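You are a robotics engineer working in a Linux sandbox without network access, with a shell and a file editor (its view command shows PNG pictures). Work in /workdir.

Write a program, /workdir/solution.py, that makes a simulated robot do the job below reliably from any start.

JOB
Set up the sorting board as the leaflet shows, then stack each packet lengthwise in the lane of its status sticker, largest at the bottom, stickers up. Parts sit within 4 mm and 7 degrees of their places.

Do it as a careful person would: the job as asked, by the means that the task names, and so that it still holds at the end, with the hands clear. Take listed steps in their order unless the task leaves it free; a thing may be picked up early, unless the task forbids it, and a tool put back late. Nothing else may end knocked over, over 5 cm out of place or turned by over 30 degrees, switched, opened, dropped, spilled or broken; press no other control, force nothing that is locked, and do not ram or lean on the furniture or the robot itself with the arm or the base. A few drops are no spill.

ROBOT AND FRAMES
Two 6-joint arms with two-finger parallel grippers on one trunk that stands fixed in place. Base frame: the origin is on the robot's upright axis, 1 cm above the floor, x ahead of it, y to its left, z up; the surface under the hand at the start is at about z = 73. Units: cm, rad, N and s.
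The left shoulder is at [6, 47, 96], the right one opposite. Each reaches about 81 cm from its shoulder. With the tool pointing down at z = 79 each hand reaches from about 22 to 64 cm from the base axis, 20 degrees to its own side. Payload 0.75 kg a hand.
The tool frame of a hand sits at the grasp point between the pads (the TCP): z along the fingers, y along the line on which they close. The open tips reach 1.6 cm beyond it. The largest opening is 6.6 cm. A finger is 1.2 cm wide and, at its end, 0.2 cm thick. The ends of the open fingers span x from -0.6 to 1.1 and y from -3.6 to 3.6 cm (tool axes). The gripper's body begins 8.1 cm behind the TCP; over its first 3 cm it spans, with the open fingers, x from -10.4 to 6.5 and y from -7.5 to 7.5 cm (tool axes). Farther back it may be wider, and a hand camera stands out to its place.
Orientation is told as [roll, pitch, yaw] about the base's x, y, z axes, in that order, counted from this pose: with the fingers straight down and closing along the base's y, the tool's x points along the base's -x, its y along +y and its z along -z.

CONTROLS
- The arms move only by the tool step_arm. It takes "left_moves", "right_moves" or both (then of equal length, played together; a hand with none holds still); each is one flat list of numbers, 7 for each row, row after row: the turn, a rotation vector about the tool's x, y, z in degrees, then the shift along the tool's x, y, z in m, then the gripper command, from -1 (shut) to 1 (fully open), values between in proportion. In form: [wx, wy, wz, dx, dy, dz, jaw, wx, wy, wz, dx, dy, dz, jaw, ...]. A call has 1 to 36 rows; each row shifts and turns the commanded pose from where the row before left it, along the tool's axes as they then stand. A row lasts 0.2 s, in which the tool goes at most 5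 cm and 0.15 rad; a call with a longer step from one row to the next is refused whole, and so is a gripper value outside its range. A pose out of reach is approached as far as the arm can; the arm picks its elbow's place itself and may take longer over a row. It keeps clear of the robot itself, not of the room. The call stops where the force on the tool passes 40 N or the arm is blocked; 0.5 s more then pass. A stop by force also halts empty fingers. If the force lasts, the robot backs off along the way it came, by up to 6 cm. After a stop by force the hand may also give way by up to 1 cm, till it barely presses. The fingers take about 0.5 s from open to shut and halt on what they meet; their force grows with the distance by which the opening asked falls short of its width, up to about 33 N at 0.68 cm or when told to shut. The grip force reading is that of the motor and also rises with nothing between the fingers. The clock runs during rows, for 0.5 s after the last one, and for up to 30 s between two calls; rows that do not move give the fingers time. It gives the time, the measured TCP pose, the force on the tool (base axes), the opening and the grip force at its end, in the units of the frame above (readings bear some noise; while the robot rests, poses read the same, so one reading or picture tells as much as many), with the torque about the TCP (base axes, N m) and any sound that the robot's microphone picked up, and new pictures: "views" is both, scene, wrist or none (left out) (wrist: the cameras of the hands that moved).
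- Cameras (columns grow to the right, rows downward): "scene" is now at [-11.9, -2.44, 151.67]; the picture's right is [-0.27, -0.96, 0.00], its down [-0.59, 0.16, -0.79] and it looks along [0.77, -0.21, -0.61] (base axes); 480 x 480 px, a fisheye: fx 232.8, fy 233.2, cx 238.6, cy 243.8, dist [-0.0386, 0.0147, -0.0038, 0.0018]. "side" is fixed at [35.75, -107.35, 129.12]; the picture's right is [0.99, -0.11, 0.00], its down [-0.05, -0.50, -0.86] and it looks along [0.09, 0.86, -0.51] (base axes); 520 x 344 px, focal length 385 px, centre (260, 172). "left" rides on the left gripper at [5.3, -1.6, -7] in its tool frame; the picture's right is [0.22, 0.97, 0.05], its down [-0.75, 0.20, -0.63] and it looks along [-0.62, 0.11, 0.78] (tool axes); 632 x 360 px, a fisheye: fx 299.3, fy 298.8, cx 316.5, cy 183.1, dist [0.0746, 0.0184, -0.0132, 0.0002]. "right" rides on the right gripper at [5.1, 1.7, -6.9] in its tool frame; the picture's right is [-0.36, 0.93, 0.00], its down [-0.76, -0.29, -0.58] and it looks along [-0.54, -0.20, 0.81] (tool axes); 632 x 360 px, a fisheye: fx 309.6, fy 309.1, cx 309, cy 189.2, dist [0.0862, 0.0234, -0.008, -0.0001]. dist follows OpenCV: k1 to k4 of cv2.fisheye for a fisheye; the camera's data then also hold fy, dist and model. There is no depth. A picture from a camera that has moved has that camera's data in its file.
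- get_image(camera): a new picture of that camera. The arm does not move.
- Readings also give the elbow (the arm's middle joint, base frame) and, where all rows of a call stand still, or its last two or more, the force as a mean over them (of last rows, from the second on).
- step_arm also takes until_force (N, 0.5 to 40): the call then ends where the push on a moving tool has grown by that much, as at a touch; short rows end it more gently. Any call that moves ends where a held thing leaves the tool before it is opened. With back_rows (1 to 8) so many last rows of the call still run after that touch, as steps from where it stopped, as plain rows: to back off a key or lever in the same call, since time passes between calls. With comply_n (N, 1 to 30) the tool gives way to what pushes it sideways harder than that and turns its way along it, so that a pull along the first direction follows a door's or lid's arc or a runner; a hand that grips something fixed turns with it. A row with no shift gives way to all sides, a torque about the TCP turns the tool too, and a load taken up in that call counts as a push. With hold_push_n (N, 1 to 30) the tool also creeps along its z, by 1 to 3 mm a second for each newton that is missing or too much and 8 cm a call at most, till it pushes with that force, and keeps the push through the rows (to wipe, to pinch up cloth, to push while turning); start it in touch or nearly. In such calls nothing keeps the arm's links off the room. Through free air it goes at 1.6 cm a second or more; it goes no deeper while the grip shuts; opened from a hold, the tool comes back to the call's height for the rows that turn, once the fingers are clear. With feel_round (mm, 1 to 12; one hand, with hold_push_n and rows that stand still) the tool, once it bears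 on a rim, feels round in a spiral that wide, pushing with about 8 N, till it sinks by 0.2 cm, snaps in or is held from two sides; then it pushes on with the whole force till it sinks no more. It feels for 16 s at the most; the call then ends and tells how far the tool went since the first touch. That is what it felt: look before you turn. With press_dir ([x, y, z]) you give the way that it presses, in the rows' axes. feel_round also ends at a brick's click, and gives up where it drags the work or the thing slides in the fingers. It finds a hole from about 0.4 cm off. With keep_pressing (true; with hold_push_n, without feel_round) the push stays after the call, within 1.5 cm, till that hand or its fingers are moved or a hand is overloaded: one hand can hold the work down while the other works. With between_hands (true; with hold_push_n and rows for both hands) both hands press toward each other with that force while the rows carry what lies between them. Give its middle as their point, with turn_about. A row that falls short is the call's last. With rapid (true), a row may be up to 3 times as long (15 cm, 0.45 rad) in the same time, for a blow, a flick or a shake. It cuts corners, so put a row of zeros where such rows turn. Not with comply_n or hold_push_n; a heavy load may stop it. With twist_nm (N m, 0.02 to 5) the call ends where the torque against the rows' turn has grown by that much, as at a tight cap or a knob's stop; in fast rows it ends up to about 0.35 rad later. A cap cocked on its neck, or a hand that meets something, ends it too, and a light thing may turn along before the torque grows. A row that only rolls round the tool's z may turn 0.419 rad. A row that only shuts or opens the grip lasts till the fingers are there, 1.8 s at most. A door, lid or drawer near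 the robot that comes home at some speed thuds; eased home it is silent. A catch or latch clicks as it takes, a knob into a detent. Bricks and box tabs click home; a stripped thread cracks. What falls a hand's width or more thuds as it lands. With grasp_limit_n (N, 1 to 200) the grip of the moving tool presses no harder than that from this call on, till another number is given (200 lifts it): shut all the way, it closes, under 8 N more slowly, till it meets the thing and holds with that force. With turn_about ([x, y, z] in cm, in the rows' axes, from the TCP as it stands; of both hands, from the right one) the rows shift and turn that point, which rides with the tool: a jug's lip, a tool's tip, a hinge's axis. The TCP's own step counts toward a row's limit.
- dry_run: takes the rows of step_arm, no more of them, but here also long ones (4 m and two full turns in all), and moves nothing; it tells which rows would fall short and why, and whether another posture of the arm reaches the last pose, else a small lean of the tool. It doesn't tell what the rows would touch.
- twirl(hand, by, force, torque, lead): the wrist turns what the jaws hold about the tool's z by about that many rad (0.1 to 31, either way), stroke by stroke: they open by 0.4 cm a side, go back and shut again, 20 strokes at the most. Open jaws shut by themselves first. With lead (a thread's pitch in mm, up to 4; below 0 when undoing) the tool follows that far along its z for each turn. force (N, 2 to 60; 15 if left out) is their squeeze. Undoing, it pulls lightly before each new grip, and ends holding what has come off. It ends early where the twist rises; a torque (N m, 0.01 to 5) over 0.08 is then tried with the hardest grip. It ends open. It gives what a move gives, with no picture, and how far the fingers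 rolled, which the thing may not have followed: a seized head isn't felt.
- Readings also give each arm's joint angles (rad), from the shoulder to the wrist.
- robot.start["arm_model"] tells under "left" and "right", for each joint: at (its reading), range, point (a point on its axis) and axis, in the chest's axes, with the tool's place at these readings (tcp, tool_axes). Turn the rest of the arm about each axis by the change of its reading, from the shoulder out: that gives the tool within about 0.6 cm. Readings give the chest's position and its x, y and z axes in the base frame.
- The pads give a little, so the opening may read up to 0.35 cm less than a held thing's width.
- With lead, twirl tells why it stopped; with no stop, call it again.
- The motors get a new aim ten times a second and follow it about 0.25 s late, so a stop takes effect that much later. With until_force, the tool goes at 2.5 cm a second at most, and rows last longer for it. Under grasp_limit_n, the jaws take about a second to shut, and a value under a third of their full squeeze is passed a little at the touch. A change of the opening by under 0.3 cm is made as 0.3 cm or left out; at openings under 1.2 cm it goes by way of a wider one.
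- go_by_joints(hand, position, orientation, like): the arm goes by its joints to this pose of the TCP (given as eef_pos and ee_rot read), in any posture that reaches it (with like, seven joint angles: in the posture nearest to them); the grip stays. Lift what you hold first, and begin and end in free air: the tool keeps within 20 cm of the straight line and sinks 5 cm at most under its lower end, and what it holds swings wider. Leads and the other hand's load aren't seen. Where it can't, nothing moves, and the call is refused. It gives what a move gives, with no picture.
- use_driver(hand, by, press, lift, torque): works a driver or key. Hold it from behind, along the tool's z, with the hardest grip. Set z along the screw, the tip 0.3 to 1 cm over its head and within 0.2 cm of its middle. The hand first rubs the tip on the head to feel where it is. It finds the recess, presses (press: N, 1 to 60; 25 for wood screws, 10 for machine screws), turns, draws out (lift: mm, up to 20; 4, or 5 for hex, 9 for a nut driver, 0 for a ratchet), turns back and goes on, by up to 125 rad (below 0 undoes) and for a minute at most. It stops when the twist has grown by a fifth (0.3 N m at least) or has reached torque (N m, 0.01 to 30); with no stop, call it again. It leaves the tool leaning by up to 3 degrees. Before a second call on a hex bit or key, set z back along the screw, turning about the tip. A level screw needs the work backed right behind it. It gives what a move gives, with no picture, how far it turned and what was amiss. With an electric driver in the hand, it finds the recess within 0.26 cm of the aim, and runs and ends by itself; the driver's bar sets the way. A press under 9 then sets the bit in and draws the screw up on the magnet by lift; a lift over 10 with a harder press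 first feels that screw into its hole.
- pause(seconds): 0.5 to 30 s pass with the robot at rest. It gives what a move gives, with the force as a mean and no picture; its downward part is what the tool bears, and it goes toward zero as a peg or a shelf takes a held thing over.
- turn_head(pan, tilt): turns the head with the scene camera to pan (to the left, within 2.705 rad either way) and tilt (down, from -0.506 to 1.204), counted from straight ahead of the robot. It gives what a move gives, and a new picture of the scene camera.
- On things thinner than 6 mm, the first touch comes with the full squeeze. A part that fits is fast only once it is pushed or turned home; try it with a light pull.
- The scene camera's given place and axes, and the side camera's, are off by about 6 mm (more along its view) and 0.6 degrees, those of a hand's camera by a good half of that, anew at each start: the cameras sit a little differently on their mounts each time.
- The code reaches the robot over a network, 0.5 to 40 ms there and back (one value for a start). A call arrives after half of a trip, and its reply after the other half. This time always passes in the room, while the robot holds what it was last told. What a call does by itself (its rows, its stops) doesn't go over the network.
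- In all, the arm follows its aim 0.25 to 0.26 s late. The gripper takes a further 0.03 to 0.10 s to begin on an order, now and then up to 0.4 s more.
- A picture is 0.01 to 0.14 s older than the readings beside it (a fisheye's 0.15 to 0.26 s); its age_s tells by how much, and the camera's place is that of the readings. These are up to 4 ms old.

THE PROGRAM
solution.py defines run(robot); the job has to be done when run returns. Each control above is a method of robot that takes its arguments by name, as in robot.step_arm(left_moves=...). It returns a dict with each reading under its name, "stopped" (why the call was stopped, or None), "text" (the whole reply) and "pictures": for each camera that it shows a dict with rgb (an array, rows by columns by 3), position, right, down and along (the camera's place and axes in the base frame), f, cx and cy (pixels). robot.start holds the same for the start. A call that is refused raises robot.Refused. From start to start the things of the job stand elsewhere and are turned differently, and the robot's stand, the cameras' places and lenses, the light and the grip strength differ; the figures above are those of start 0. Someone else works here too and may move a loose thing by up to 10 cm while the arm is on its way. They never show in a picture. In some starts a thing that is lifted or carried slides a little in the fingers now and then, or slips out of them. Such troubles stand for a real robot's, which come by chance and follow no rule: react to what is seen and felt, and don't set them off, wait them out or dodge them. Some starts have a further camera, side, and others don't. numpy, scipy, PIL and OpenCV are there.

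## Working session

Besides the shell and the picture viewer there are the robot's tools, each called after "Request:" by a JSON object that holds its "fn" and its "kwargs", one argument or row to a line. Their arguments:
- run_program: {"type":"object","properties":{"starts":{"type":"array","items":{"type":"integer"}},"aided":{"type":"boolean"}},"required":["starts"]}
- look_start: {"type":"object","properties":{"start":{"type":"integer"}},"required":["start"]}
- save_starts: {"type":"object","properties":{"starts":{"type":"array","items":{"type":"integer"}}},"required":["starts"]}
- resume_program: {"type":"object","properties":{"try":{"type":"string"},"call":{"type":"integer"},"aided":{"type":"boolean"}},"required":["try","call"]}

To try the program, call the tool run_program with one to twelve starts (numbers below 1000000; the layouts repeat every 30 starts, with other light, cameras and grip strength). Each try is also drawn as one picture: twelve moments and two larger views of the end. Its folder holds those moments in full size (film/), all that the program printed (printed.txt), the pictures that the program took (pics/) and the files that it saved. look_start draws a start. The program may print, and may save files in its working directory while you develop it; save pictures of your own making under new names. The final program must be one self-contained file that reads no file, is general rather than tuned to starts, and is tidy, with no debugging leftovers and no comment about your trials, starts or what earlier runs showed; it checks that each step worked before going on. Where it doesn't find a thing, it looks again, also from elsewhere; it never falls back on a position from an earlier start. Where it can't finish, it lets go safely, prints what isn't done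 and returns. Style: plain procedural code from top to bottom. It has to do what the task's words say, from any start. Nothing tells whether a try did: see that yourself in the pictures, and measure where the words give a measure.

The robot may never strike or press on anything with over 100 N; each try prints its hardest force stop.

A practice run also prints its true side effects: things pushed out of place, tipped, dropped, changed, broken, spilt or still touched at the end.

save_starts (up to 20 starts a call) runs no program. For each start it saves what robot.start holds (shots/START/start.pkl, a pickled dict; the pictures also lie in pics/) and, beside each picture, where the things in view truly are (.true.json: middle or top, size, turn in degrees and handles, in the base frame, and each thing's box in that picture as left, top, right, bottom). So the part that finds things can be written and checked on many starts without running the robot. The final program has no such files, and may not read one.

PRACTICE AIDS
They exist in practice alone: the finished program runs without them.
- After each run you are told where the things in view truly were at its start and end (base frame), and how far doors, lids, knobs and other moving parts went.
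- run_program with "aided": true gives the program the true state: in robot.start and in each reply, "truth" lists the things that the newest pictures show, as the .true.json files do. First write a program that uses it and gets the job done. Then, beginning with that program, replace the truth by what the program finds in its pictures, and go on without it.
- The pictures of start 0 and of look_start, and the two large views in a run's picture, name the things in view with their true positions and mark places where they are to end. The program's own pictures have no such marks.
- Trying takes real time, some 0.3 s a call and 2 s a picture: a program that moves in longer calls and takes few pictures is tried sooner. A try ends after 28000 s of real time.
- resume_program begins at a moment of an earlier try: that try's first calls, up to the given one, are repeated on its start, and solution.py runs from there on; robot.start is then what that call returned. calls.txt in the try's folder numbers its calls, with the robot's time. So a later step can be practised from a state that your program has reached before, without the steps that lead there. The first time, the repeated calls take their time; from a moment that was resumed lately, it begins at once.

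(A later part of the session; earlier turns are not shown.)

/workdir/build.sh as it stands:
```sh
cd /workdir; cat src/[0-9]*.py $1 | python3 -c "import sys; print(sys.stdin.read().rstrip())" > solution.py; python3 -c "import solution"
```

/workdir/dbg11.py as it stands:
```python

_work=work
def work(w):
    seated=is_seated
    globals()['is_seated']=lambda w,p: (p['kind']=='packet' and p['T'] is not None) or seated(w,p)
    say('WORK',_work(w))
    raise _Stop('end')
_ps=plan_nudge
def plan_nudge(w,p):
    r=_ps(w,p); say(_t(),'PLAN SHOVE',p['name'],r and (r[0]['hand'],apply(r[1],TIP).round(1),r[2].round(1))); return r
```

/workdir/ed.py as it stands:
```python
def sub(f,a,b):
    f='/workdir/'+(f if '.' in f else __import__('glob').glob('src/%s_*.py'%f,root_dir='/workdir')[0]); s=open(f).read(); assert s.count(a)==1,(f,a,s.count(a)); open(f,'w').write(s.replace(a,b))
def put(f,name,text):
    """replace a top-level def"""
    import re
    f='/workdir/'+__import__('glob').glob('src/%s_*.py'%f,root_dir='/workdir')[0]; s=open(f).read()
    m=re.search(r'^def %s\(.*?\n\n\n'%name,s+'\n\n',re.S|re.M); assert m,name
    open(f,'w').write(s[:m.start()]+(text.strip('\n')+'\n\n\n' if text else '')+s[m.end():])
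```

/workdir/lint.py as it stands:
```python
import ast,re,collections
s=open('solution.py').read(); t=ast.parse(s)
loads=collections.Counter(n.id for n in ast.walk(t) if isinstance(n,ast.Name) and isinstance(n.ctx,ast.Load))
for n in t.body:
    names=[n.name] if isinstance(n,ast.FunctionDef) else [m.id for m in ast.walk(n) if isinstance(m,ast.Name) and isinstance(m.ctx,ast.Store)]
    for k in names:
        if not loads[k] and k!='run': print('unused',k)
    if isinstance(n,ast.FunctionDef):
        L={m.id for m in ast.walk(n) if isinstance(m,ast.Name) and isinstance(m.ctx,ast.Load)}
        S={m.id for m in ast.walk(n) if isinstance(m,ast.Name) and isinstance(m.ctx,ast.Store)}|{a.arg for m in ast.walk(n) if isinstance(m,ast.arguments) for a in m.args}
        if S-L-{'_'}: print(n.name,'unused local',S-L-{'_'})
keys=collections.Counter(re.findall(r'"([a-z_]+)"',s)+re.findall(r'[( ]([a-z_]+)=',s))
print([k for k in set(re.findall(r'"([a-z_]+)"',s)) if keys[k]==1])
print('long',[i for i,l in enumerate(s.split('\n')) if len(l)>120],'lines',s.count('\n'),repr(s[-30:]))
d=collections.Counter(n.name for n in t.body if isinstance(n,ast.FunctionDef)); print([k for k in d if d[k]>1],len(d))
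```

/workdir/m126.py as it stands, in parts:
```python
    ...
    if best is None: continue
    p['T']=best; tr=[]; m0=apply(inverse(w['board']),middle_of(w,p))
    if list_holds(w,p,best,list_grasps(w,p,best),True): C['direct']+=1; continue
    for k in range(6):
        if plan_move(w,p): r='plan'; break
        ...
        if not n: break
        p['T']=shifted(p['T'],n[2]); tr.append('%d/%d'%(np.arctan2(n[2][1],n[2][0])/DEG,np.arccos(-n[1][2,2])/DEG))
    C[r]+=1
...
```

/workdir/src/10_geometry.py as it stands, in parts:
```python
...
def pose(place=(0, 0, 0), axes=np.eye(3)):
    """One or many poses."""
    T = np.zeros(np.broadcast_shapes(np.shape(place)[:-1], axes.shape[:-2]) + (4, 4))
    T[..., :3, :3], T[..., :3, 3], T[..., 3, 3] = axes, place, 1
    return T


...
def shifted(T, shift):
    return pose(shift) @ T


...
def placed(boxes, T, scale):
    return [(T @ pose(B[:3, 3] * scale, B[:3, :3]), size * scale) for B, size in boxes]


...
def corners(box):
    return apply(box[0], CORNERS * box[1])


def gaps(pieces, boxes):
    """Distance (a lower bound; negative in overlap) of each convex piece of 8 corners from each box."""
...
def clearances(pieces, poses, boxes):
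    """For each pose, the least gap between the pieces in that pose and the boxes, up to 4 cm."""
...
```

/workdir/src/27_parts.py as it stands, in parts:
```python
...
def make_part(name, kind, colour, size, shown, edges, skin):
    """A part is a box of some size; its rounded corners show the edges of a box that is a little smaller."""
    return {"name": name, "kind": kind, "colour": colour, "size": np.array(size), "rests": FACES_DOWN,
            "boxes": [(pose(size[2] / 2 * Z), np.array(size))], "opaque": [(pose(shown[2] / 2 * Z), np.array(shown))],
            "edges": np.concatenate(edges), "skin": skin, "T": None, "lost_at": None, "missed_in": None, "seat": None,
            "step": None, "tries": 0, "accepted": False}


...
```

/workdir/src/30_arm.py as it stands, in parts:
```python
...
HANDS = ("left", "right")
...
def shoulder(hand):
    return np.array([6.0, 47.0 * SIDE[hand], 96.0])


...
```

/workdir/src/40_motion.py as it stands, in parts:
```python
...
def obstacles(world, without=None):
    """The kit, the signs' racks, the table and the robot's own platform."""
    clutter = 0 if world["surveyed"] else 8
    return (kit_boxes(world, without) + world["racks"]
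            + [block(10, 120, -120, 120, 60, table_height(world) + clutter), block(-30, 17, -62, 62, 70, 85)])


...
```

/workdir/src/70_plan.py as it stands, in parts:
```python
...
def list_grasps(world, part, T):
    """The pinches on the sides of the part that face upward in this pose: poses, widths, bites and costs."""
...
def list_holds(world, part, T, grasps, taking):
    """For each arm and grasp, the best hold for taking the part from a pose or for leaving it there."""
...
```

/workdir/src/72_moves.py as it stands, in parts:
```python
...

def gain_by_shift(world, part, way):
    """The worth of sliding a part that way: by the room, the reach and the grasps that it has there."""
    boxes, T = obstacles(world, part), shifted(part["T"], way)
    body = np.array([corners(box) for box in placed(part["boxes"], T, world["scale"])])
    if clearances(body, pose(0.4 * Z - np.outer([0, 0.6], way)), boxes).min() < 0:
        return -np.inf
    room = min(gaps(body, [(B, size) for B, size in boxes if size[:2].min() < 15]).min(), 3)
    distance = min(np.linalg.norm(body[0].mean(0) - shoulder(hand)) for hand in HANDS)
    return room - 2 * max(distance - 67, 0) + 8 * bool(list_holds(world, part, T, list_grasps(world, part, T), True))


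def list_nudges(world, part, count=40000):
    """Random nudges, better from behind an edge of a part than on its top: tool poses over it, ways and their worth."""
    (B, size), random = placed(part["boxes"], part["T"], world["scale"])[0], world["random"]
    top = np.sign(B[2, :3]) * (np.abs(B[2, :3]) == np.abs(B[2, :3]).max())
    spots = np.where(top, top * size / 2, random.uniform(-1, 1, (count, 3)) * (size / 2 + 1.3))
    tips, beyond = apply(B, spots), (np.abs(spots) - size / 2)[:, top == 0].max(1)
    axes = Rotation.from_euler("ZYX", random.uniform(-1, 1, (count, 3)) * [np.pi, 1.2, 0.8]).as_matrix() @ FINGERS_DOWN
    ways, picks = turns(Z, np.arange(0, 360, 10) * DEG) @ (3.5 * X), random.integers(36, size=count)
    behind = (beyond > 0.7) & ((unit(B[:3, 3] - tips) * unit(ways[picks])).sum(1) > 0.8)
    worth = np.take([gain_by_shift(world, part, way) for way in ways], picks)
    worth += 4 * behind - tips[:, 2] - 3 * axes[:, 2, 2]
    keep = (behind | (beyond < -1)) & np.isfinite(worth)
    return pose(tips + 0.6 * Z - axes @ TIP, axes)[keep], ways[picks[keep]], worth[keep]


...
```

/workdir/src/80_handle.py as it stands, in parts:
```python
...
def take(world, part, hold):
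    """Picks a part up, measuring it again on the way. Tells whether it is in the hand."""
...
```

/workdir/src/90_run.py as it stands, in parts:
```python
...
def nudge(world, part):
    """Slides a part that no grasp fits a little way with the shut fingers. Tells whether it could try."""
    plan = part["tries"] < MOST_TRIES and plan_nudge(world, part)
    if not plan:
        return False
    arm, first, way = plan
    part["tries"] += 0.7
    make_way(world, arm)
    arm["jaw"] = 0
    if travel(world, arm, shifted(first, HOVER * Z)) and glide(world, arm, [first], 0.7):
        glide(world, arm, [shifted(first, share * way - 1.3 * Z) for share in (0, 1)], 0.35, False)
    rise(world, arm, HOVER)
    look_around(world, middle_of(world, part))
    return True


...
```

```bash
cd /workdir && cp -r src bak/src_036 && cat > e1.py <<'E'
from ed import *
sub('27','"step": None, "tries": 0, "accepted": False}','"step": None, "tries": 0, "accepted": False, "nudged": np.zeros(3)}')
sub('90','''    part["tries"] += 0.7
''','''    part.update(tries=part["tries"] + 0.7, nudged=way)
''')
sub('72','''    worth = np.take([gain_by_shift(world, part, way) for way in ways], picks)
''','''    worth = np.take([gain_by_shift(world, part, way) + way @ part["nudged"] / 5 for way in ways], picks)
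''')
E
python3 e1.py && sed -i "s/p\['T'\]=best; tr=\[\]/p['T']=best; p['nudged']=np.zeros(3); tr=[]/; s/p\['T'\]=shifted(p\['T'\],n\[2\]);/p['T']=shifted(p['T'],n[2]); p['nudged']=n[2];/; s/<480/<300/" m126.py && (python3 m126.py 1 > a.txt 2>&1 & python3 m126.py 2 > b.txt 2>&1; wait); cat a.txt b.txt
```

```text
98 plan [  2. -47.] 68 -140/27 -170/28
88 plan [17. 39.] 78 90/48 100/39 150/44
71 LOOP [ 16. -32.] 72 -100/27 -90/21 -69/31 -80/28 -160/25 -109/17
72 LOOP [ 17. -34.] 68 100/13 90/11 90/14 90/23 110/34 -59/17
72 plan [16. 36.] 71 110/41 100/25 70/18 80/21 140/24
Traceback (most recent call last):
  File "/workdir/m126.py", line 6, in <module>
    run=rng.choice(R)[5:]; i=int(rng.integers(4,10)); w=last_world(run,i)
                                                        ~~~~~~~~~~^^^^^^^
  File "/workdir/lib.py", line 58, in last_world
    return {'failures':[],**_last_world(run,i)}
                            ~~~~~~~~~~~^^^^^^^
  File "/workdir/lib.py", line 60, in _last_world
    w=pickle.load(open(sorted(glob.glob(f'/workdir/runs/{run}/ck_*.pkl'),key=lambda f:float(f.split('ck_')[1][:-4]))[i],'rb'))
                       ~~~~~~~~~~~~~~~~~~~~~~~~~~~~~~~~~~~~~~~~~~~~~~~~~~~~~~~~~~~~~~~~~~~~~~~~~~~~~~~~~~~~~~~~~~~~~^^^
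IndexError: list index out of range
71 LOOP [ 15. -41.] 71 -109/33 -90/37 -109/44 -140/35 -140/20 -140/14
74 plan [ 19. -39.] 76 180/39
71 plan [ 16. -39.] 71 -100/38 -90/29 -109/25 -140/27
55 plan [17. 40.] 68 100/34 90/13
61 plan [-4. -5.] 63 0/11
71 plan [  2. -38.] 59 -150/9
67 LOOP [ 18. -45.] 72 150/39 90/37 90/20 80/22 80/28 90/14
23 NONE [ 18. -43.] 76 119/44 90/44 80/44
57 NONE [16. 33.] 78
66 LOOP [ 17. -27.] 69 -90/23 -90/15 -90/37 -100/26 -90/28 -90/24
53 LOOP [15. 29.] 74 90/29 100/32 70/33 110/40 90/32 90/22
71 NONE [16. 28.] 74 80/35 90/32 80/35
55 LOOP [ 18. -32.] 74 -100/35 90/36 100/38 -80/28 -90/32 -59/43
Traceback (most recent call last):
  File "/workdir/m126.py", line 6, in <module>
    run=rng.choice(R)[5:]; i=int(rng.integers(4,10)); w=last_world(run,i)
                                                        ~~~~~~~~~~^^^^^^^
  File "/workdir/lib.py", line 58, in last_world
    return {'failures':[],**_last_world(run,i)}
                            ~~~~~~~~~~~^^^^^^^
  File "/workdir/lib.py", line 60, in _last_world
    w=pickle.load(open(sorted(glob.glob(f'/workdir/runs/{run}/ck_*.pkl'),key=lambda f:float(f.split('ck_')[1][:-4]))[i],'rb'))
                       ~~~~~~~~~~~~~~~~~~~~~~~~~~~~~~~~~~~~~~~~~~~~~~~~~~~~~~~~~~~~~~~~~~~~~~~~~~~~~~~~~~~~~~~~~~~~~^^^
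IndexError: list index out of range
```

```bash
cd /workdir && cat src/64_stock.py && grep -n '"table"' src/*.py
```

```text
# ---------------------------------------------------------------- taking stock

RACK_BOXES = [block(-3, 3, -6.5, 6.5, -RACK_PLATE, 0), block(-1.9, 1.9, -4.6, 4.6, 0, 1.0)]


def table_evidence(world, views):
    middle = np.r_[world["board"][:2, 3], table_height(world)]
    return gather_evidence(views, middle - (35, 58, 0), middle + (28, 58, 6.7))


def reread_leaflet(world, views, arm):
    """Tries the leaflet again with more pictures by one hand."""
    spots = apply(leaflet_behind(world["board"]), [(x, y, 0) for x in range(0, 15, 2) for y in range(-28, 5, 2)])
    make_way(world, arm)
    views += survey(world, arm, spots, 5, 6)
    return read_leaflet(world, views)


def take_stock(world):
    """Calibrates, reads the leaflet and finds the parts. Tells whether the work can begin."""
    views = get_bearings(world) or get_bearings(world)
    if not views:
        return False
    views += survey_table(world)
    if not (read_leaflet(world, views) or any(reread_leaflet(world, views, arm) for arm in world["arms"].values())):
        return False
    evidence = table_evidence(world, views)
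    for part in world["parts"]:
        fit = find_part(world, views, evidence, part)
        if fit and fit["score"] > 0.25:
            part["T"] = fit["T"]
    world["surveyed"] = True
    note_table(world)
    assign_seats(world)
    return True


def note_table(world):
    """The table spans at least the things that stand on it, and each sign stands on a rack."""
    feet = np.concatenate([corners(box) for box in kit_boxes(world) if box is not world["leaflet"][0]])
    world["table"] = cv2.convexHull(feet[:, :2].astype(np.float32))
    for part in world["parts"]:
        if part["kind"] == "sign" and is_upright(part):
            world["racks"] += placed(RACK_BOXES, part["T"], world["scale"])


def assign_seats(world):
    """Gives each part its pose on the board and its step: dividers, signs, then packets by size."""
    scale, lengthwise, stacks = world["scale"], turn(-np.pi / 2 * Z), dict.fromkeys(COLOURS, 0.0)
    dividers = [part for part in world["parts"] if part["kind"] == "divider"]
    for part, y in zip(sorted(dividers, key=lambda part: 0 if part["T"] is None else -part["T"][1, 3]), SLOTS):
        part.update(seat=pose(scale * y * Y, lengthwise), step=0)
    for colour, y in zip(world["order"], LANES):
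        for part in [part for part in world["parts"] if part["colour"] == colour]:
            if part["kind"] == "sign":
                part.update(seat=pose(scale * (POCKET_X * X + y * Y)), step=1)
            else:
                part.update(seat=pose(scale * (y * Y + stacks[colour] * Z), lengthwise),
                            step=2 + list(PACKETS).index(part["name"].split()[0]))
                stacks[colour] += part["size"][2]


def ways_round(part, T):
    """Signs and dividers may sit either way round."""
    return [T] if part["kind"] == "packet" else [T, T @ HALF_TURN]


def middle_of(world, part):
    return apply(part["T"], part["size"][2] * world["scale"] / 2 * Z)


def is_upright(part):
    return part["T"] is not None and part["T"][2, 2] > 0.95


def is_near_seat(world, part, distance, angle=5.5 * DEG):
    if part["T"] is None:
        return False
    middle, seat = pose(part["size"][2] * world["scale"] / 2 * Z), world["board"] @ part["seat"]
    twists = [twist_between(way @ middle, part["T"] @ middle) for way in ways_round(part, seat)]
    return any(np.linalg.norm(t[:3] * [1, 1, 0.6]) < distance and np.linalg.norm(t[3:]) < angle for t in twists)


def is_seated(world, part):
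    """A part that was accepted counts as seated until it is clearly out of place."""
    return is_near_seat(world, part, 0.33 if part["accepted"] else 0.2)


src/50_calibrate.py:229:             "leaflet": [], "racks": [], "table": None, "order": None, "surveyed": False, "failures": [],
src/61_lines.py:114:            and cv2.pointPolygonTest(world["table"], pieces[0, :, :2].mean(0).tolist(), True) > -3.5)
src/64_stock.py:41:    world["table"] = cv2.convexHull(feet[:, :2].astype(np.float32))
src/72_moves.py:15:    x, y, across, along = cv2.boundingRect(world["table"])
src/72_moves.py:17:                     if cv2.pointPolygonTest(world["table"], (a, b), True) > margin]).reshape(-1, 3)
```

```bash
cd /workdir && cat src/80_handle.py
```

```text
# ---------------------------------------------------------------- taking and leaving parts

LIGHT, GENTLE, FIRM = 6, 18, 200


def roomiest_gap(world, part, hold):
    """The opening that leaves the fingers most room between the part and its neighbours."""
    boxes, width = obstacles(world, part), hold["width"]
    return max(np.linspace(jaw_gap(width, hold["roll"]), jaw_gap(width + 1.6, hold["roll"]), 5),
               key=lambda gap: min(clearances(finger_pieces(gap), hold["tool"][None], boxes)[0], (gap - width) / 2))


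def is_holding(world, arm, roll=0.0):
    return -min(0.5, arm["width"] - 0.06) < opening(world, arm) - arm["width"] < 0.5 + 2.5 * abs(roll)


def rise(world, arm, height, way=Z):
    """Straight up or along another way, slowly at first."""
    here, stages = tool(world, arm), [h for h in (0.2, 0.5, 1, 1.5, 2) if h < height] + [height]
    return glide(world, arm, [shifted(here, h * way) for h in stages], 1.2)


def squared_grip(seen, grasp):
    """The part's pose in the tool once the closing fingers have centred and squared it."""
    slip = pose(-PINCH) @ seen @ grasp @ pose(PINCH)
    return pose(PINCH + slip[:3, 3] * [1, 0, 1], turn(turn_of(slip) * Y)) @ pose(-PINCH) @ inverse(grasp)


def close_in(world, arm, goal, width, tolerance):
    """Brings the open fingers to a pose, the more exactly the less room they have beside the part."""
    tips = TIP + np.outer([1, -1], Y) * max(width / 2, 2)
    tolerance = np.array([1, 1, 1.6]) * np.clip((arm["jaw"] - width) / 4, 0.1, tolerance)
    return glide(world, arm, [goal], 0.7) and settle(world, arm, goal, tips, tolerance)


def pinch(world, arm, part, T, hold):
    """Shuts the fingers on a part in this pose. Tells whether they hold it; if not, they open again."""
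    gap, roll, seen = arm["jaw"], hold.get("roll", 0.0), inverse(tool(world, arm)) @ T
    set_jaws(world, arm, 0, grasp_limit_n=GENTLE if part["kind"] == "packet" else LIGHT if roll else FIRM)
    arm["width"] = hold["width"]
    if is_holding(world, arm, roll):
        arm.update(held=part, grip=squared_grip(seen, hold["grasp"]))
    else:
        set_jaws(world, arm, gap)
    return arm["held"] is part


def ease_out(world, arm):
    """Grips a thin part firmly; if it is pinched askew, only once it has swung into line just under a pocket's rim."""
    here = tool(world, arm)
    sway = (arm["held"]["T"] - here @ arm["grip"])[:3, 3]
    if opening(world, arm) > arm["width"] + 0.12:
        stages = ((0, 0.2), (0.1, 0.55), (0.4, 0.9), (1, 1.05))
        glide(world, arm, [shifted(here, share * sway + height * Z) for share, height in stages], 0.3, False)
    set_jaws(world, arm, 0, grasp_limit_n=FIRM)


def draw_in(world, arm):
    """Brings a load that hangs near the table's edge in over the table, and keeps it low on the way."""
    here, pieces = tool(world, arm), load_pieces(world, arm, opening(world, arm))
    ways = (free_table(world, 11) - (here @ arm["grip"])[:3, 3]) * [1, 1, 0]
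    way = min(ways[reachable(arm, shifted(here, ways + 2 * Z))], key=np.linalg.norm, default=0 * Z)
    shares = np.linspace(0, 1, 11)[:, None]
    for height in range(4) if np.linalg.norm(way) > 7 else []:
        poses = shifted(here, shares * way + np.minimum(5 * shares, 1) * height * Z)
        room = clearances(pieces, poses, obstacles(world))
        if room.min() > min(1.8, room[0] - 0.15) and reachable(arm, poses, -0.5).all():
            glide(world, arm, poses[[2, -1]], 2.2)
            return


def lift(world, arm, hold, gap):
    """Lifts the pinched part. Tells whether it came free; if it sticks, the fingers leave it."""
    part, start = arm["held"], tool(world, arm)[2, 3]
    if hold["roll"] and part["kind"] != "packet":
        ease_out(world, arm)
    if not any(rise(world, arm, HOVER + start - tool(world, arm)[2, 3]) or tool(world, arm)[2, 3] > start + 2.5
               for _ in range(3)):
        let_go(world, arm, gap, part["T"])
        return False
    part.update(T=None, missed_in=None, accepted=False)
    if part["kind"] == "packet" and abs(apply(hold["grasp"], TIP)[1]) > 2.5:
        measure_grip(world, arm, None)
    if is_holding(world, arm):
        draw_in(world, arm)
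    return True


def take(world, part, hold):
    """Picks a part up, measuring it again on the way. Tells whether it is in the hand."""
    arm, relative = world["arms"][hold["hand"]], inverse(part["T"]) @ hold["tool"]
    gap, across = roomiest_gap(world, part, hold), (part["T"] @ hold["grasp"])[:3, 1]
    up = unit(Z - across[2] * across)
    top = max((corners(box) @ up).max() for box in placed(part["boxes"], part["T"], world["scale"]))
    above = top - (apply(hold["tool"], finger_pieces(gap)[:2]) @ up).min() + 0.6
    make_way(world, arm)
    arm["jaw"] = WIDE
    if not travel(world, arm, shifted(hold["tool"], above * up + max(HOVER - above, 2) * Z)):
        return False
    for height, tolerance in ((above, 0.17), (0, 0.22)):
        seen = confirm(world, [hand_view(world, arm)], part)
        goal, arm["jaw"] = shifted(part["T"] @ relative, height * up), gap
        if not (seen and close_in(world, arm, goal, hold["width"], tolerance)):
            rise(world, arm, HOVER - height, up)
            return False
    if hold["bite"] < 0.6:
        glide(world, arm, [shifted(goal, -0.25 * up)], 0.2, False)
    if not pinch(world, arm, part, part["T"], hold):
        rise(world, arm, HOVER, up)
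        return False
    return lift(world, arm, hold, gap)


def both_views(world, arm, watcher):
    """A picture by the working hand, and one by the watching hand with the working gripper blanked out."""
    views = [hand_view(world, arm)]
    if watcher:
        views.append(hand_view(world, watcher))
        blank_out(views[1], apply(tool(world, arm), gripper_pieces(arm, opening(world, arm))), 1)
    return views


def measure_grip(world, arm, watcher):
    """Measures how the part lies in the hand, where it may have slid or swung. Tells whether it was seen there."""
    if not is_holding(world, arm):
        return False
    views, here, thin = both_views(world, arm, watcher), tool(world, arm), arm["width"] < 1

    def fit_about(slide, sway, swung=0.0):
        guess = here @ about(PINCH, turn(swung * Y)) @ arm["grip"]
        twists = np.diag([slide, 0.04, slide, 0.08 if thin else 0.03, sway, 0.02 if thin else 0.008])
        modes = modes_about(apply(here, PINCH), guess[:3, 3], twists @ np.kron(np.eye(2), here[:3, :3].T))
        fit = fit_part(world, views, arm["held"], guess, modes)
        return {"T": fit["T"], **{key: fit[key] - 0.03 * slide - 0.06 * bool(swung) for key in ("score", "rank")}}

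    fit = max(fit_about(0.15, 0.04), fit_about(0.35, 0.07), fit_about(0.7, 0.16), key=lambda fit: fit["score"])
    if fit["score"] < (0.42 if watcher else 0.28):
        fit = max(fit, *(fit_about(0.9, 0.13, a * DEG) for a in range(-90, 91, 20)), key=lambda fit: fit["rank"])
    if fit["score"] > GOOD_FIT:
        arm["grip"] = inverse(here) @ fit["T"]
    return fit["score"] > GOOD_FIT


def leaving_hold(world, arm, part, T):
    return list_holds(world, part, T, present_grasp(arm), False).get((arm["hand"], 0))


def entry_path(world, arm, move):
    """Tool poses that bring a thin part into its slot: one end first, up to that end's stop, then level."""
    half, depth, paths = arm["held"]["size"][1] * world["scale"] / 2, move["depth"], []
    for end in (1, -1):
        tilt = about(end * half * Y, turn(-0.27 * end * depth / half * X))
        stages = ((tilt, -0.35, depth + 0.3), (tilt, -0.35, 0.66 * depth), (tilt, 0.22, 0.66 * depth),
                  (pose(), 0.2, 0.5 * depth), (pose(), 0, 0))
        paths.append(np.array([move["T"] @ pose(end * slide * Y + height * Z) @ T @ inverse(arm["grip"])
                               for T, slide, height in stages]))
    return max(paths, key=lambda path: reachable(arm, path).all() + solve(arm["hand"], path[1])[2])


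def dropping_pose(move, hold):
    """Where a packet is let go. If it is held off its middle it tips, and lands a little toward the fingers."""
    return shifted(hold["tool"], 0.25 * Z - 0.03 * np.clip(apply(hold["grasp"], TIP)[1], -3.5, 3.5) * move["T"][:3, 1])


def lower(world, arm, move, watcher, trusting):
    """Lowers the held part from above into its place. Gives the hold there, or None if it did not get in."""
    part, depth = arm["held"], move["depth"]
    for height, tolerance in ((1.0, [0.4, 0.4, 0.5]), (0, [0.11, 0.11, 0.22])):
        hold = (measure_grip(world, arm, watcher) or trusting) and leaving_hold(world, arm, part, move["T"])
        if not hold or not is_holding(world, arm):
            return None
        path = entry_path(world, arm, move) if depth else [dropping_pose(move, hold)]
        goal, feet = shifted(path[0], height * Z), apply(arm["grip"], (CORNERS[::2] + Z / 2) * part["size"])
        if not (glide(world, arm, [goal], 0.7) and settle(world, arm, goal, feet, tolerance)):
            return None
    if depth:
        if not (glide(world, arm, path[1:2], 0.35) and glide(world, arm, path[2:], 0.35, False)):
            return None
        measure_grip(world, arm, watcher)
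        ends = apply(inverse(move["T"]) @ tool(world, arm) @ arm["grip"], np.outer([0.5, -0.5], Y) * part["size"])
        if abs(ends[:, 0].mean()) > 0.6 or ends[:, 2].max() > depth - 0.7 or not is_holding(world, arm):
            return None
    return hold


def let_go(world, arm, gap, T):
    """Leaves the held part, which should come to rest in that pose, and lifts the hand off it."""
    set_jaws(world, arm, gap)
    arm["held"]["T"], arm["held"] = T, None
    rise(world, arm, HOVER)
    set_jaws(world, arm, WIDE)


def put_down(world, arm):
    """The last resort: leaves the held part on the roomiest spot of the table in reach, if possible upright."""
    pieces, spots = load_pieces(world, arm, jaw_gap(arm["width"])), free_table(world) + 0.3 * Z
    ways = [tool(world, arm), *pose(axes=turns(Z, np.arange(0, 360, 20) * DEG)) @ inverse(arm["grip"])]
    feet = [(*(way @ arm["grip"])[:2, 3], apply(way, pieces)[..., 2].min()) for way in ways]
    goals = np.concatenate([shifted(way, spots - foot) for way, foot in zip(ways, feet)])
    worth = clearances(pieces, goals, kit_boxes(world) + world["racks"]) + 9 * reachable(arm, goals)
    worth[:len(spots)] = np.minimum(worth[:len(spots)], 9 + worth[:len(spots)] / 40)
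    if travel(world, arm, shifted(goals[worth.argmax()], HOVER * Z)):
        glide(world, arm, [goals[worth.argmax()]], 0.5)
    let_go(world, arm, jaw_gap(arm["width"]), tool(world, arm) @ arm["grip"])


def deliver(world, arm, move, attempt):
    """Leaves the held part in the move's place and checks it there. Tells whether the hand let go."""
    part, watcher = arm["held"], partner(world, arm)
    if not travel(world, arm, shifted(move["leave"]["tool"], HOVER * Z)):
        rise(world, arm, 2)
        measure_grip(world, arm, None)
        return False
    if (arm["width"] > 1 and not attempt) or not go_to_see(world, watcher, part, shifted(move["T"], 3 * Z)):
        watcher = None
    hold = lower(world, arm, move, watcher, attempt > 2)
    if not hold:
        rise(world, arm, 4)
        return False
    let_go(world, arm, roomiest_gap(world, part, hold), move["T"])
    if not confirm(world, both_views(world, arm, watcher), part, any_way=part["lost_at"] is not None):
        look_around(world, move["T"][:3, 3])
    return True


def back_off(world, arm):
    rise(world, arm, 1.5 * HOVER, -tool(world, arm)[:3, 2])


def hand_over(world, arm, move):
    """Passes the held part to the other hand in the air. Gives the arm that holds it in the end."""
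    part, other, hold = arm["held"], partner(world, arm), {**move["leave"], "roll": 0.0}

    def goal(back):
        return tool(world, arm) @ arm["grip"] @ hold["grasp"] @ pose(-back * Z)

    def is_ready():
        return (measure_grip(world, arm, other)
                and room_beside(world, present_hold(arm), other["hand"], hold["grasp"][None], hold["width"])[0] > 0.3)

    if not (travel(world, arm, move["T"] @ inverse(arm["grip"])) and go_to_see(world, other, part, move["T"])
            and is_ready() and route(world, other, goal(1.5 * HOVER))[1] and travel(world, other, goal(1.5 * HOVER))):
        return arm
    other["jaw"] = jaw_gap(hold["width"] + 0.6)
    if not (all(is_ready() and close_in(world, other, goal(back), hold["width"], 0.17) for back in (4, 0))
            and pinch(world, other, part, tool(world, arm) @ arm["grip"], hold)):
        back_off(world, other)
        return arm
    set_jaws(world, arm, jaw_gap(arm["width"] + 0.6))
    arm["held"] = None
    back_off(world, arm)
    return other


def carry(world, arm, move):
    """Brings the held part to its place, planning anew after each setback."""
    part = arm["held"]
    for attempt in range(9):
        if not is_holding(world, arm):
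            set_jaws(world, arm, 0)
            if opening(world, arm) < 0.06 + 0.15 * arm["width"]:
                arm["held"], part["lost_at"] = None, tool(world, arm)[:3, 3]
                rise(world, arm, HOVER)
                return
        make_way(world, arm)
        if attempt:
            move = plan_carry(world, arm, move["direct"] and attempt < 6, move["avoid"])
        if not move or not is_holding(world, arm) or attempt == 8:
            break
        if move["leave"]["hand"] != arm["hand"]:
            arm = hand_over(world, arm, move)
        elif deliver(world, arm, move, attempt):
            return
    put_down(world, arm)
    look_around(world, part["T"][:3, 3])
```

```bash
cd /workdir && cat > e1.py <<'E'
from ed import *
put('72','gain_by_shift','''
def gain_by_shift(world, part, way):
    """The worth of sliding a part that way over the table: by the room, the reach and the grasps that it has there."""
    boxes, T = obstacles(world, part), shifted(part["T"], way)
    body = np.array([corners(box) for box in placed(part["boxes"], T, world["scale"])])
    middle = body[0].mean(0)
    before, after = (cv2.pointPolygonTest(world["table"], spot[:2].tolist(), True) for spot in (middle - way, middle))
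    if after < min(before, 0) or clearances(body, pose(0.4 * Z - np.outer([0, 0.6], way)), boxes).min() < 0:
        return -np.inf
    room = min(gaps(body, [(B, size) for B, size in boxes if size[:2].min() < 15]).min(), 3)
    distance = min(np.linalg.norm(middle - shoulder(hand)) for hand in HANDS)
    return room - 2 * max(distance - 67, 0) + 8 * bool(list_holds(world, part, T, list_grasps(world, part, T), True))
''')
E
python3 e1.py && sed -i "s/i=int(rng.integers(4,10)); w=last_world(run,i)/i=min(int(rng.integers(4,10)),len(glob.glob('runs\/'+run+'\/ck_*'))-1); w=last_world(run,i)/; s/for k in range(6)/for k in range(10)/" m126.py && (python3 m126.py 1 > a.txt 2>&1 & python3 m126.py 2 > b.txt 2>&1; wait); cat a.txt b.txt; sh build.sh "dbg0.py dbg5.py dbg11.py"; grep -n "def restore" -A25 dbg0.py
```

```text
98 plan [  2. -47.] 68 180/32 -170/29
88 plan [17. 39.] 78 90/48 100/39 150/44
71 NONE [ 16. -32.] 72 -100/27
72 NONE [ 17. -34.] 68 100/13
72 NONE [16. 36.] 71 110/41 100/25
76 NONE [ 15. -30.] 76
72 plan [-14.  -3.] 46 -140/1
55 NONE [ 18. -28.] 74 -109/42
71 NONE [-5.  5.] 68
98 NONE [ 15. -29.] 80
64 NONE [18. 36.] 75
64 NONE [18. 41.] 75 -100/41
76 NONE [17. 32.] 67 -90/16 -80/18
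71 plan [-4. -5.] 62 0/3
70 plan [ 4. 15.] 69 180/23 170/33
76 NONE [ 16. -35.] 75 110/41 90/42
53 NONE [16. 29.] 75 90/29 100/31 90/36 90/28
56 NONE [17. 26.] 80
61 NONE [17. 31.] 73
98 NONE [ 15. -33.] 79
71 NONE [ 14. -22.] 71
69 NONE [ 16. -43.] 70 90/34
71 plan [-4. -5.] 63 0/14
53 LOOP [ 2. 15.] 68 180/25 10/8 180/29 0/19 180/14 -10/17 180/40 10/7 180/28 0/13
88 plan [16. 43.] 76 100/55 140/40 119/35
55 NONE [ 19. -38.] 74 -100/31 110/46
69 NONE [ 17. -31.] 73 -90/43
67 NONE [16. 31.] 78
66 NONE [ 17. -30.] 69 -100/29
67 NONE [16. 31.] 78
67 NONE [17. 27.] 80
64 NONE [18. 31.] 76
71 NONE [ 17. -39.] 72 119/35 90/19 -100/30
53 NONE [15. 36.] 72 110/28 90/37
57 clear [-2. 15.] 59 0/19 -30/10
72 plan [ 19. -32.] 69 119/41
74 plan [ 20. -42.] 76 -170/39
67 NONE [ 18. -27.] 69 -130/12
70 LOOP [-3. 15.] 64 0/12 180/29 -10/10 170/37 -10/11 170/33 0/9 180/20 0/9 180/42
72 plan [-14.  -5.] 46 -100/24
64 NONE [16. 32.] 74
72 NONE [ 17. -33.] 68 110/27
67 NONE [ 16. -28.] 67 -100/34 -100/13 90/20
23 clear [-3. 16.] 66 0/14 180/35 0/17 -170/17
72 plan [ 18. -38.] 69 -130/43
66 NONE [ 16. -25.] 68
71 NONE [ 15. -34.] 71 90/22 90/30 100/40
74 plan [ 2. 15.] 66 180/24
23 clear [ 1. 16.] 69 160/34 -120/9
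71 plan [ 17. -44.] 72 -130/28
23 LOOP [ 1. 16.] 70 170/19 -140/8 39/17 -10/11 170/36 -140/32 39/10 -19/20 180/36 29/32
53 NONE [16. 33.] 74 130/48
66 NONE [ 15. -45.] 68 -120/19
77 plan [ 17. -29.] 72 -100/32
98 NONE [ 14. -33.] 78
53 NONE [16. 33.] 74 119/48 90/40 90/23
53 clear [ 3. 15.] 69 170/20 180/20 0/9 0/26 180/15 -170/18
74 NONE [ 15. -25.] 74 100/33 100/39
67 NONE [ 16. -38.] 68 110/30 90/13 90/20
71 plan [ 17. -45.] 72 110/29
55 NONE [ 22. -34.] 77
71 clear [ 0. 17.] 66 -160/22
61 clear [-4.  5.] 66 20/13
53 NONE [19. 30.] 77 100/46 90/41 150/33 90/23 -100/37
72 NONE [15. 42.] 67
56 NONE [18. 32.] 78
23 NONE [ 19. -28.] 79
67 NONE [15. 31.] 78
67 NONE [ 16. -29.] 68 -100/28 -100/32 90/19
64 LOOP [ 1. 16.] 66 180/32 0/19 180/8 0/11 180/27 0/18 180/22 -19/10 160/24 0/5
88 NONE [18. 35.] 79
62 plan [19. 39.] 76 110/36
69 NONE [ 23. -36.] 77 -160/44 -100/40 -140/37 90/24
55 LOOP [  3. -14.] 63 -160/27 180/26 10/3 0/2 -170/25 180/31 10/2 0/2 180/34 -170/6
69 plan [ 16. -45.] 71 90/29 90/20
62 plan [17. 34.] 77 90/43 90/34 90/27
74 plan [ 21. -41.] 77 -160/41 -100/47 -120/40
61 plan [18. 29.] 75 -120/48 -109/32 -170/44
98 NONE [ 16. -42.] 81
88 NONE [17. 32.] 78
53 NONE [17. 29.] 76 90/44 110/48
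98 NONE [ 15. -29.] 80
53 plan [ 1. 16.] 67 180/23
74 NONE [ 16. -41.] 72 -90/41
67 NONE [16. 32.] 78
67 NONE [16. 27.] 80
71 plan [ 18. -44.] 73 130/40
23 NONE [18. 33.] 80
77 plan [ 15. -28.] 70 -90/28
55 NONE [ 18. -33.] 73
55 NONE [4. 5.] 73
71 NONE [16. 30.] 73
71 NONE [ 16. -39.] 72 -100/30 90/23
69 NONE [16. 35.] 66 -90/14 -100/5 -109/8
98 NONE [ 19. -24.] 83
66 plan [ 18. -26.] 70 -100/32
55 NONE [17. 38.] 68 110/28
56 NONE [15. 24.] 79
53 NONE [15. 43.] 72 119/47 -90/28
55 NONE [-5. 25.] 56
23 LOOP [-0. -5.] 71 -170/31 0/25 180/24 0/19 180/23 10/39 -170/32 10/28 -170/36 0/26
76 NONE [16. 40.] 66 -80/25 -80/8 -90/29 -130/26
66 NONE [ 17. -38.] 70 110/40
23 NONE [16. 35.] 77
57 plan [-5. 16.] 58 -10/0
71 NONE [ 16. -41.] 71 -109/30 90/24
[('LOOP', 6), ('NONE', 69), ('clear', 46), ('direct', 283), ('plan', 25)]
71 NONE [ 15. -41.] 71 -109/33 90/21
74 plan [ 19. -39.] 76 180/39
71 NONE [ 16. -39.] 71 -100/38 100/23
55 NONE [17. 40.] 68 110/32 -80/19
61 plan [-4. -5.] 63 0/11
71 plan [  2. -38.] 59 -150/9
67 NONE [ 18. -45.] 72 150/39 90/37 90/20 90/21 90/33 90/23
23 NONE [ 18. -43.] 76 119/44 90/44
57 NONE [16. 33.] 78
66 NONE [ 17. -27.] 69 -90/23
53 NONE [15. 29.] 74 90/29 100/32 90/24 90/23
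71 NONE [16. 28.] 74
55 NONE [ 18. -32.] 74 -100/35
53 plan [ 17. -38.] 68 -100/19
23 NONE [ 22. -38.] 79
98 NONE [-3. 17.] 69 -10/31 170/28 0/27 10/26
69 clear [ 19. -31.] 74 -100/38 -100/28
59 plan [  4. -14.] 59 180/2
88 clear [ 0. 15.] 68 170/12 -10/10 -170/34
23 NONE [ 18. -33.] 77
57 NONE [21. 29.] 84
77 plan [ 20. -37.] 75 160/34
71 plan [ 2. 16.] 68 -170/30
61 NONE [18. 39.] 73 100/43
67 plan [ 18. -43.] 72 110/37
98 NONE [-2.  5.] 72
53 LOOP [ 1. 16.] 67 180/25 -10/9 170/27 -10/19 170/28 -10/14 170/25 -10/15 180/28 0/13
76 NONE [ 16. -29.] 77
88 clear [16. 43.] 76 100/38
70 NONE [19. 34.] 77 110/48 100/48 -100/29
53 NONE [16. 29.] 74 90/29 100/32 90/24 90/24
57 NONE [15. 32.] 78
56 plan [ 25. -46.] 78 -109/46 -140/40 -160/38 -160/32 -170/48
57 NONE [16. 33.] 78
64 NONE [19. 35.] 76 -120/47
57 NONE [17. 31.] 79
64 NONE [19. 34.] 77
66 NONE [16. 42.] 68 100/40 -100/13
70 NONE [16. 32.] 75
56 NONE [ 19. -36.] 71 150/38
66 plan [16. 25.] 75 100/36
61 NONE [20. 33.] 76
98 NONE [ 17. -45.] 82
53 LOOP [  1. -15.] 61 170/7 -10/30 -10/7 170/6 170/12 -10/16 -10/9 170/3 170/16 -10/7
76 NONE [ 17. -27.] 79
57 NONE [16. 33.] 78
57 LOOP [ 2. 17.] 64 -170/18 180/5 0/4 -10/5 170/30 180/14 0/4 -10/23 170/14 170/5
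53 plan [ 19. -36.] 71 -140/35
55 NONE [ 17. -34.] 73
72 clear [-2. 16.] 66 -30/14
70 plan [17. 50.] 74 150/27
59 clear [ 17. -34.] 71 100/32 -90/29 -90/28
61 plan [17. 30.] 73 -100/35 -100/30
56 NONE [ 18. -44.] 71 100/37 110/39 100/37
56 NONE [ 19. -45.] 73 110/39 110/33
98 NONE [ 19. -39.] 84
55 NONE [ 18. -32.] 74 -90/36 110/41 -90/38
72 NONE [ 17. -29.] 68 100/9 100/33 100/18 130/38
66 plan [18. 30.] 74 119/41 110/25
56 NONE [19. 28.] 80
53 NONE [16. 30.] 74 100/37 90/41 90/24 90/24
88 clear [-3. 15.] 66 0/6 180/32 0/21 180/16 0/17 180/16 -10/12 -170/30
88 NONE [16. 37.] 77
76 NONE [ 19. -28.] 79
57 NONE [15. 30.] 79
67 LOOP [-3. 17.] 65 -19/11 170/26 -10/14 -19/18 160/15 170/11 0/17 -30/12 160/22 170/14
56 NONE [ 17. -38.] 70 -90/26
70 NONE [16. 40.] 74
69 NONE [ 20. -38.] 74 119/44 100/47 -90/44 -100/41
72 NONE [ 18. -29.] 68 110/28 100/15 100/10 140/35
98 NONE [17. 32.] 77
56 NONE [15. 35.] 74
66 NONE [ 18. -45.] 72 119/47 100/20 90/16 90/12
66 NONE [ 19. -28.] 71 150/29
98 NONE [ 15. -43.] 81
71 NONE [ 17. -39.] 72 -130/46
66 plan [ -0. -16.] 55 180/3 -30/4
53 NONE [16. 29.] 75
71 NONE [ 17. -43.] 72 130/34
57 NONE [15. 28.] 80
98 NONE [19. 34.] 78
71 NONE [16. 29.] 74 -90/37
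71 NONE [ 17. -35.] 73 -109/41 -109/37 -100/24
55 NONE [ 15. -29.] 71 100/38
59 NONE [16. 26.] 75
54 NONE [17. 30.] 74
55 NONE [ 19. -43.] 75 150/34
23 NONE [18. 34.] 79
64 NONE [20. 40.] 77
57 NONE [17. 35.] 78
53 clear [-1. 16.] 65 -160/18
98 NONE [ 18. -46.] 84
74 NONE [ 15. -30.] 73
88 NONE [15. 41.] 75
23 clear [-4. 16.] 66 0/14 180/16 0/25 180/14 0/18 -170/33
72 LOOP [-3. 16.] 65 -10/24 -10/21 180/38 160/15 -19/13 0/23 180/32 170/25 -10/16 0/33
67 LOOP [-2. 16.] 65 0/11 180/15 -10/11 170/35 -10/9 180/35 0/16 170/46 -10/21 170/12
71 NONE [16. 29.] 74 -100/39
55 NONE [ 19. -29.] 75 -160/35
57 NONE [20. 36.] 80
71 LOOP [ 3. 17.] 68 -170/12 -170/23 10/10 10/22 -170/22 180/23 0/6 10/19 -170/19 -170/27
77 plan [ 18. -32.] 73 -90/29
71 NONE [16. 32.] 73 -90/32
66 NONE [18. 26.] 77 119/43 100/39 -90/25 -90/24
72 plan [16. 40.] 70 110/41
71 NONE [17. 34.] 73 -109/46 -90/47
[('LOOP', 7), ('NONE', 74), ('clear', 47), ('direct', 285), ('plan', 17)]
26:def restore(robot):
27-    t=robot.start['t']
28-    if t<1: return None
29-    F=glob.glob('/workdir/runs/*/ck_*.pkl'); f=min(F,key=lambda f:abs(float(f.split('ck_')[1][:-4])-t))
30-    w=pickle.load(open(f,'rb')); say('restored',f,t,np.subtract(w['reading']['left_eef_pos'],robot.start['left_eef_pos'])); w['robot']=robot; w['reading']=robot.start
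31-    return w
```

```bash
cd /workdir && python3 - <<'E'
s=open('dbg0.py').read()
s=s.replace("w['reading']=robot.start\n    return w","w['reading']=robot.start\n    for p in w['parts']: p.setdefault('nudged',np.zeros(3))\n    return w")
open('dbg0.py','w').write(s)
E
sh build.sh "dbg0.py dbg5.py dbg11.py"; grep -c nudged solution.py
```

```text
4
```

Request:
{"fn": "resume_program", "kwargs": {
  "try": "031_start71",
  "call": 435
}}

```text
start 71: the program ran to its end; ended at 1375 s after 154 calls; force stops 0; side effects: none; picture: runs/036_start71/film.png
truly, at the start (base frame, cm): short lane divider middle [33.6, 5.9, 76.4], turned 3.0 degrees; short lane divider middle [37.2, -18.7, 76.4], turned -174.0 degrees; short lane divider middle [40.3, 2.1, 76.4], turned 22.0 degrees; short lane divider middle [41.7, -14.8, 76.4], turned 17.0 degrees; yellow lane sign middle [67.2, -45.9, 77.4], turned 92.0 degrees; blue lane sign middle [66.9, -35.3, 77.4], turned 92.0 degrees; green lane sign middle [64.8, 25.1, 77.4], turned 92.0 degrees; red lane sign middle [65.6, 36.2, 77.4], turned 95.0 degrees; large done packet middle [38.5, 40.5, 76.1], turned -65.0 degrees; large problem packet middle [42.1, 18.3, 76.3], turned -64.0 degrees; large in process packet middle [37.4, -32.8, 76.2], turned 101.0 degrees; large pending packet middle [40.7, -52.0, 76.0], turned -90.0 degrees; medium pending packet middle [39.7, 28.3, 75.6], turned 78.0 degrees; medium problem packet middle [49.4, 33.0, 75.9], turned -161.0 degrees; medium done packet middle [40.5, -43.9, 75.7], turned -80.0 degrees; small in process packet middle [60.2, 42.0, 75.4], turned -49.0 degrees
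truly, at the end (base frame, cm): short lane divider middle [56.8, 4.9, 77.3], turned 92.0 degrees; short lane divider middle [58.0, -26.1, 77.3], turned 92.0 degrees; short lane divider middle [57.1, -5.4, 77.3], turned -88.0 degrees; short lane divider middle [57.5, -15.8, 77.3], turned -88.0 degrees; yellow lane sign middle [46.5, 9.7, 77.7], turned 92.0 degrees; blue lane sign middle [46.7, -0.6, 77.7], turned 92.0 degrees; green lane sign middle [47.1, -10.9, 77.7], turned 92.0 degrees; red lane sign middle [47.5, -21.3, 77.7], turned 93.0 degrees; large done packet middle [38.5, 40.5, 76.1], turned -65.0 degrees; large problem packet middle [42.1, 18.3, 76.3], turned -64.0 degrees; large in process packet middle [37.4, -32.8, 76.2], turned 101.0 degrees; large pending packet middle [40.7, -52.0, 76.0], turned -90.0 degrees; medium pending packet middle [39.7, 28.3, 75.6], turned 78.0 degrees; medium problem packet middle [49.4, 33.0, 75.9], turned -161.0 degrees; medium done packet middle [40.5, -43.9, 75.7], turned -80.0 degrees; small in process packet middle [60.2, 42.0, 75.4], turned -49.0 degrees
ABORT end
```

```bash
cd /workdir && grep -E "SHOVE|WORK" runs/036_start71/*.txt | head; cp -r src bak/src_037; sh build.sh && python3 lint.py; wc solution.py; grep -n -i -E "open\(|pickle|say\(|dbg|debug|truth|import " solution.py; head -30 solution.py
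```

```text
runs/036_start71/o.txt: 991.6 #0 PLAN SHOVE blue sign ('right', array([47. , -1.1, 78.5]), array([ 3.4, -0.6,  0. ]))
runs/036_start71/o.txt:1068.4 #26 PLAN SHOVE blue sign ('left', array([53. , -1.3, 75.8]), array([3.4, 0.6, 0. ]))
runs/036_start71/o.txt:WORK True
make_sign unused local {'normal', 'place'}
['_opening', 'down', 'dist', 'along', '_moves', '_wrist_force', 'small', '_ee_rot', '_eef_pos', 'large', 'cx', 'cy', 'medium', 'fy', 'z']
long [] lines 2365 'ame"], "is not in its place")\n'
[] 206
  2365  15624 119915 solution.py
5:import itertools
7:import cv2
8:import numpy as np
9:from scipy.spatial.transform import Rotation
1214:def mark_open(world, evidence):
1227:    mark_open(world, evidence)
"""Sets up the sorting board (dividers, signs) and stacks the packets in their lanes.

Lengths are in cm, angles in rad, poses are 4 x 4 matrices in the base frame.
"""
import itertools

import cv2
import numpy as np
from scipy.spatial.transform import Rotation

X, Y, Z = np.eye(3)
DEG = np.pi / 180
CORNERS = np.array(list(itertools.product((-0.5, 0.5), repeat=3)))


# ---------------------------------------------------------------- geometry

def turn(vector):
    return cv2.Rodrigues(np.asarray(vector, float))[0]


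def turns(axis, angles):
    """Turns about one axis by one or many angles."""
    angles, cross = np.asarray(angles)[..., None, None], np.cross(np.eye(3), axis)
    return np.eye(3) + np.sin(angles) * cross + (1 - np.cos(angles)) * (cross @ cross)


def turn_of(matrix):
    return Rotation.from_matrix(matrix[:3, :3]).as_rotvec()
```

```bash
cd /workdir && grep -n "def make_sign" -A18 solution.py; cp solution.py bak/final_a.py
```

```text
435:def make_sign(colour):
436-    skin, shown = box_skin(SIGN_SIZE, lambda place, normal: COLOURS.index(colour)), (0.5, 6.3, 5.7)
437-    return make_part(f"{colour} sign", "sign", colour, SIGN_SIZE, shown, box_edges(shown), skin)
438-
439-
440-def make_divider(number):
441-    x, y, z = np.array(DIVIDER_SIZE) * [0.5, 0.5, 1]
442-    half, lying = FOOT_LENGTH / 2, np.pi / 2 + np.arctan((x - SHEET / 2) / z)
443-    edges = (outline(x, -half, half, 0) + outline(x, -half, half, FOOT_TOP) + outline(0.13, 0.5 - y, y - 0.5, z, 1)
444-             + [line((0, end, 0.3), (0, end, z - 0.5), step=0.3) for end in (y, -y)]
445-             + [line((face, -half, FOOT_TOP), (face, half, FOOT_TOP), step=0.8) for face in (SHEET / 2, -SHEET / 2)])
446-    foot = block(-x, x, -half, half, 0, FOOT_TOP)
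447-    part = make_part(f"divider {number}", "divider", None, DIVIDER_SIZE, DIVIDER_SIZE, edges, np.zeros((0, 8)))
448-    part.update(boxes=[block(-SHEET / 2, SHEET / 2, -y, y, 0, z), foot],
449-                opaque=[block(-SHEET / 2, SHEET / 2, -half, half, 0, 1.6 * FOOT_TOP), foot],
450-                rests=[np.eye(3), turn(lying * Y), turn(-lying * Y)])
451-    return part
452-
453-
```

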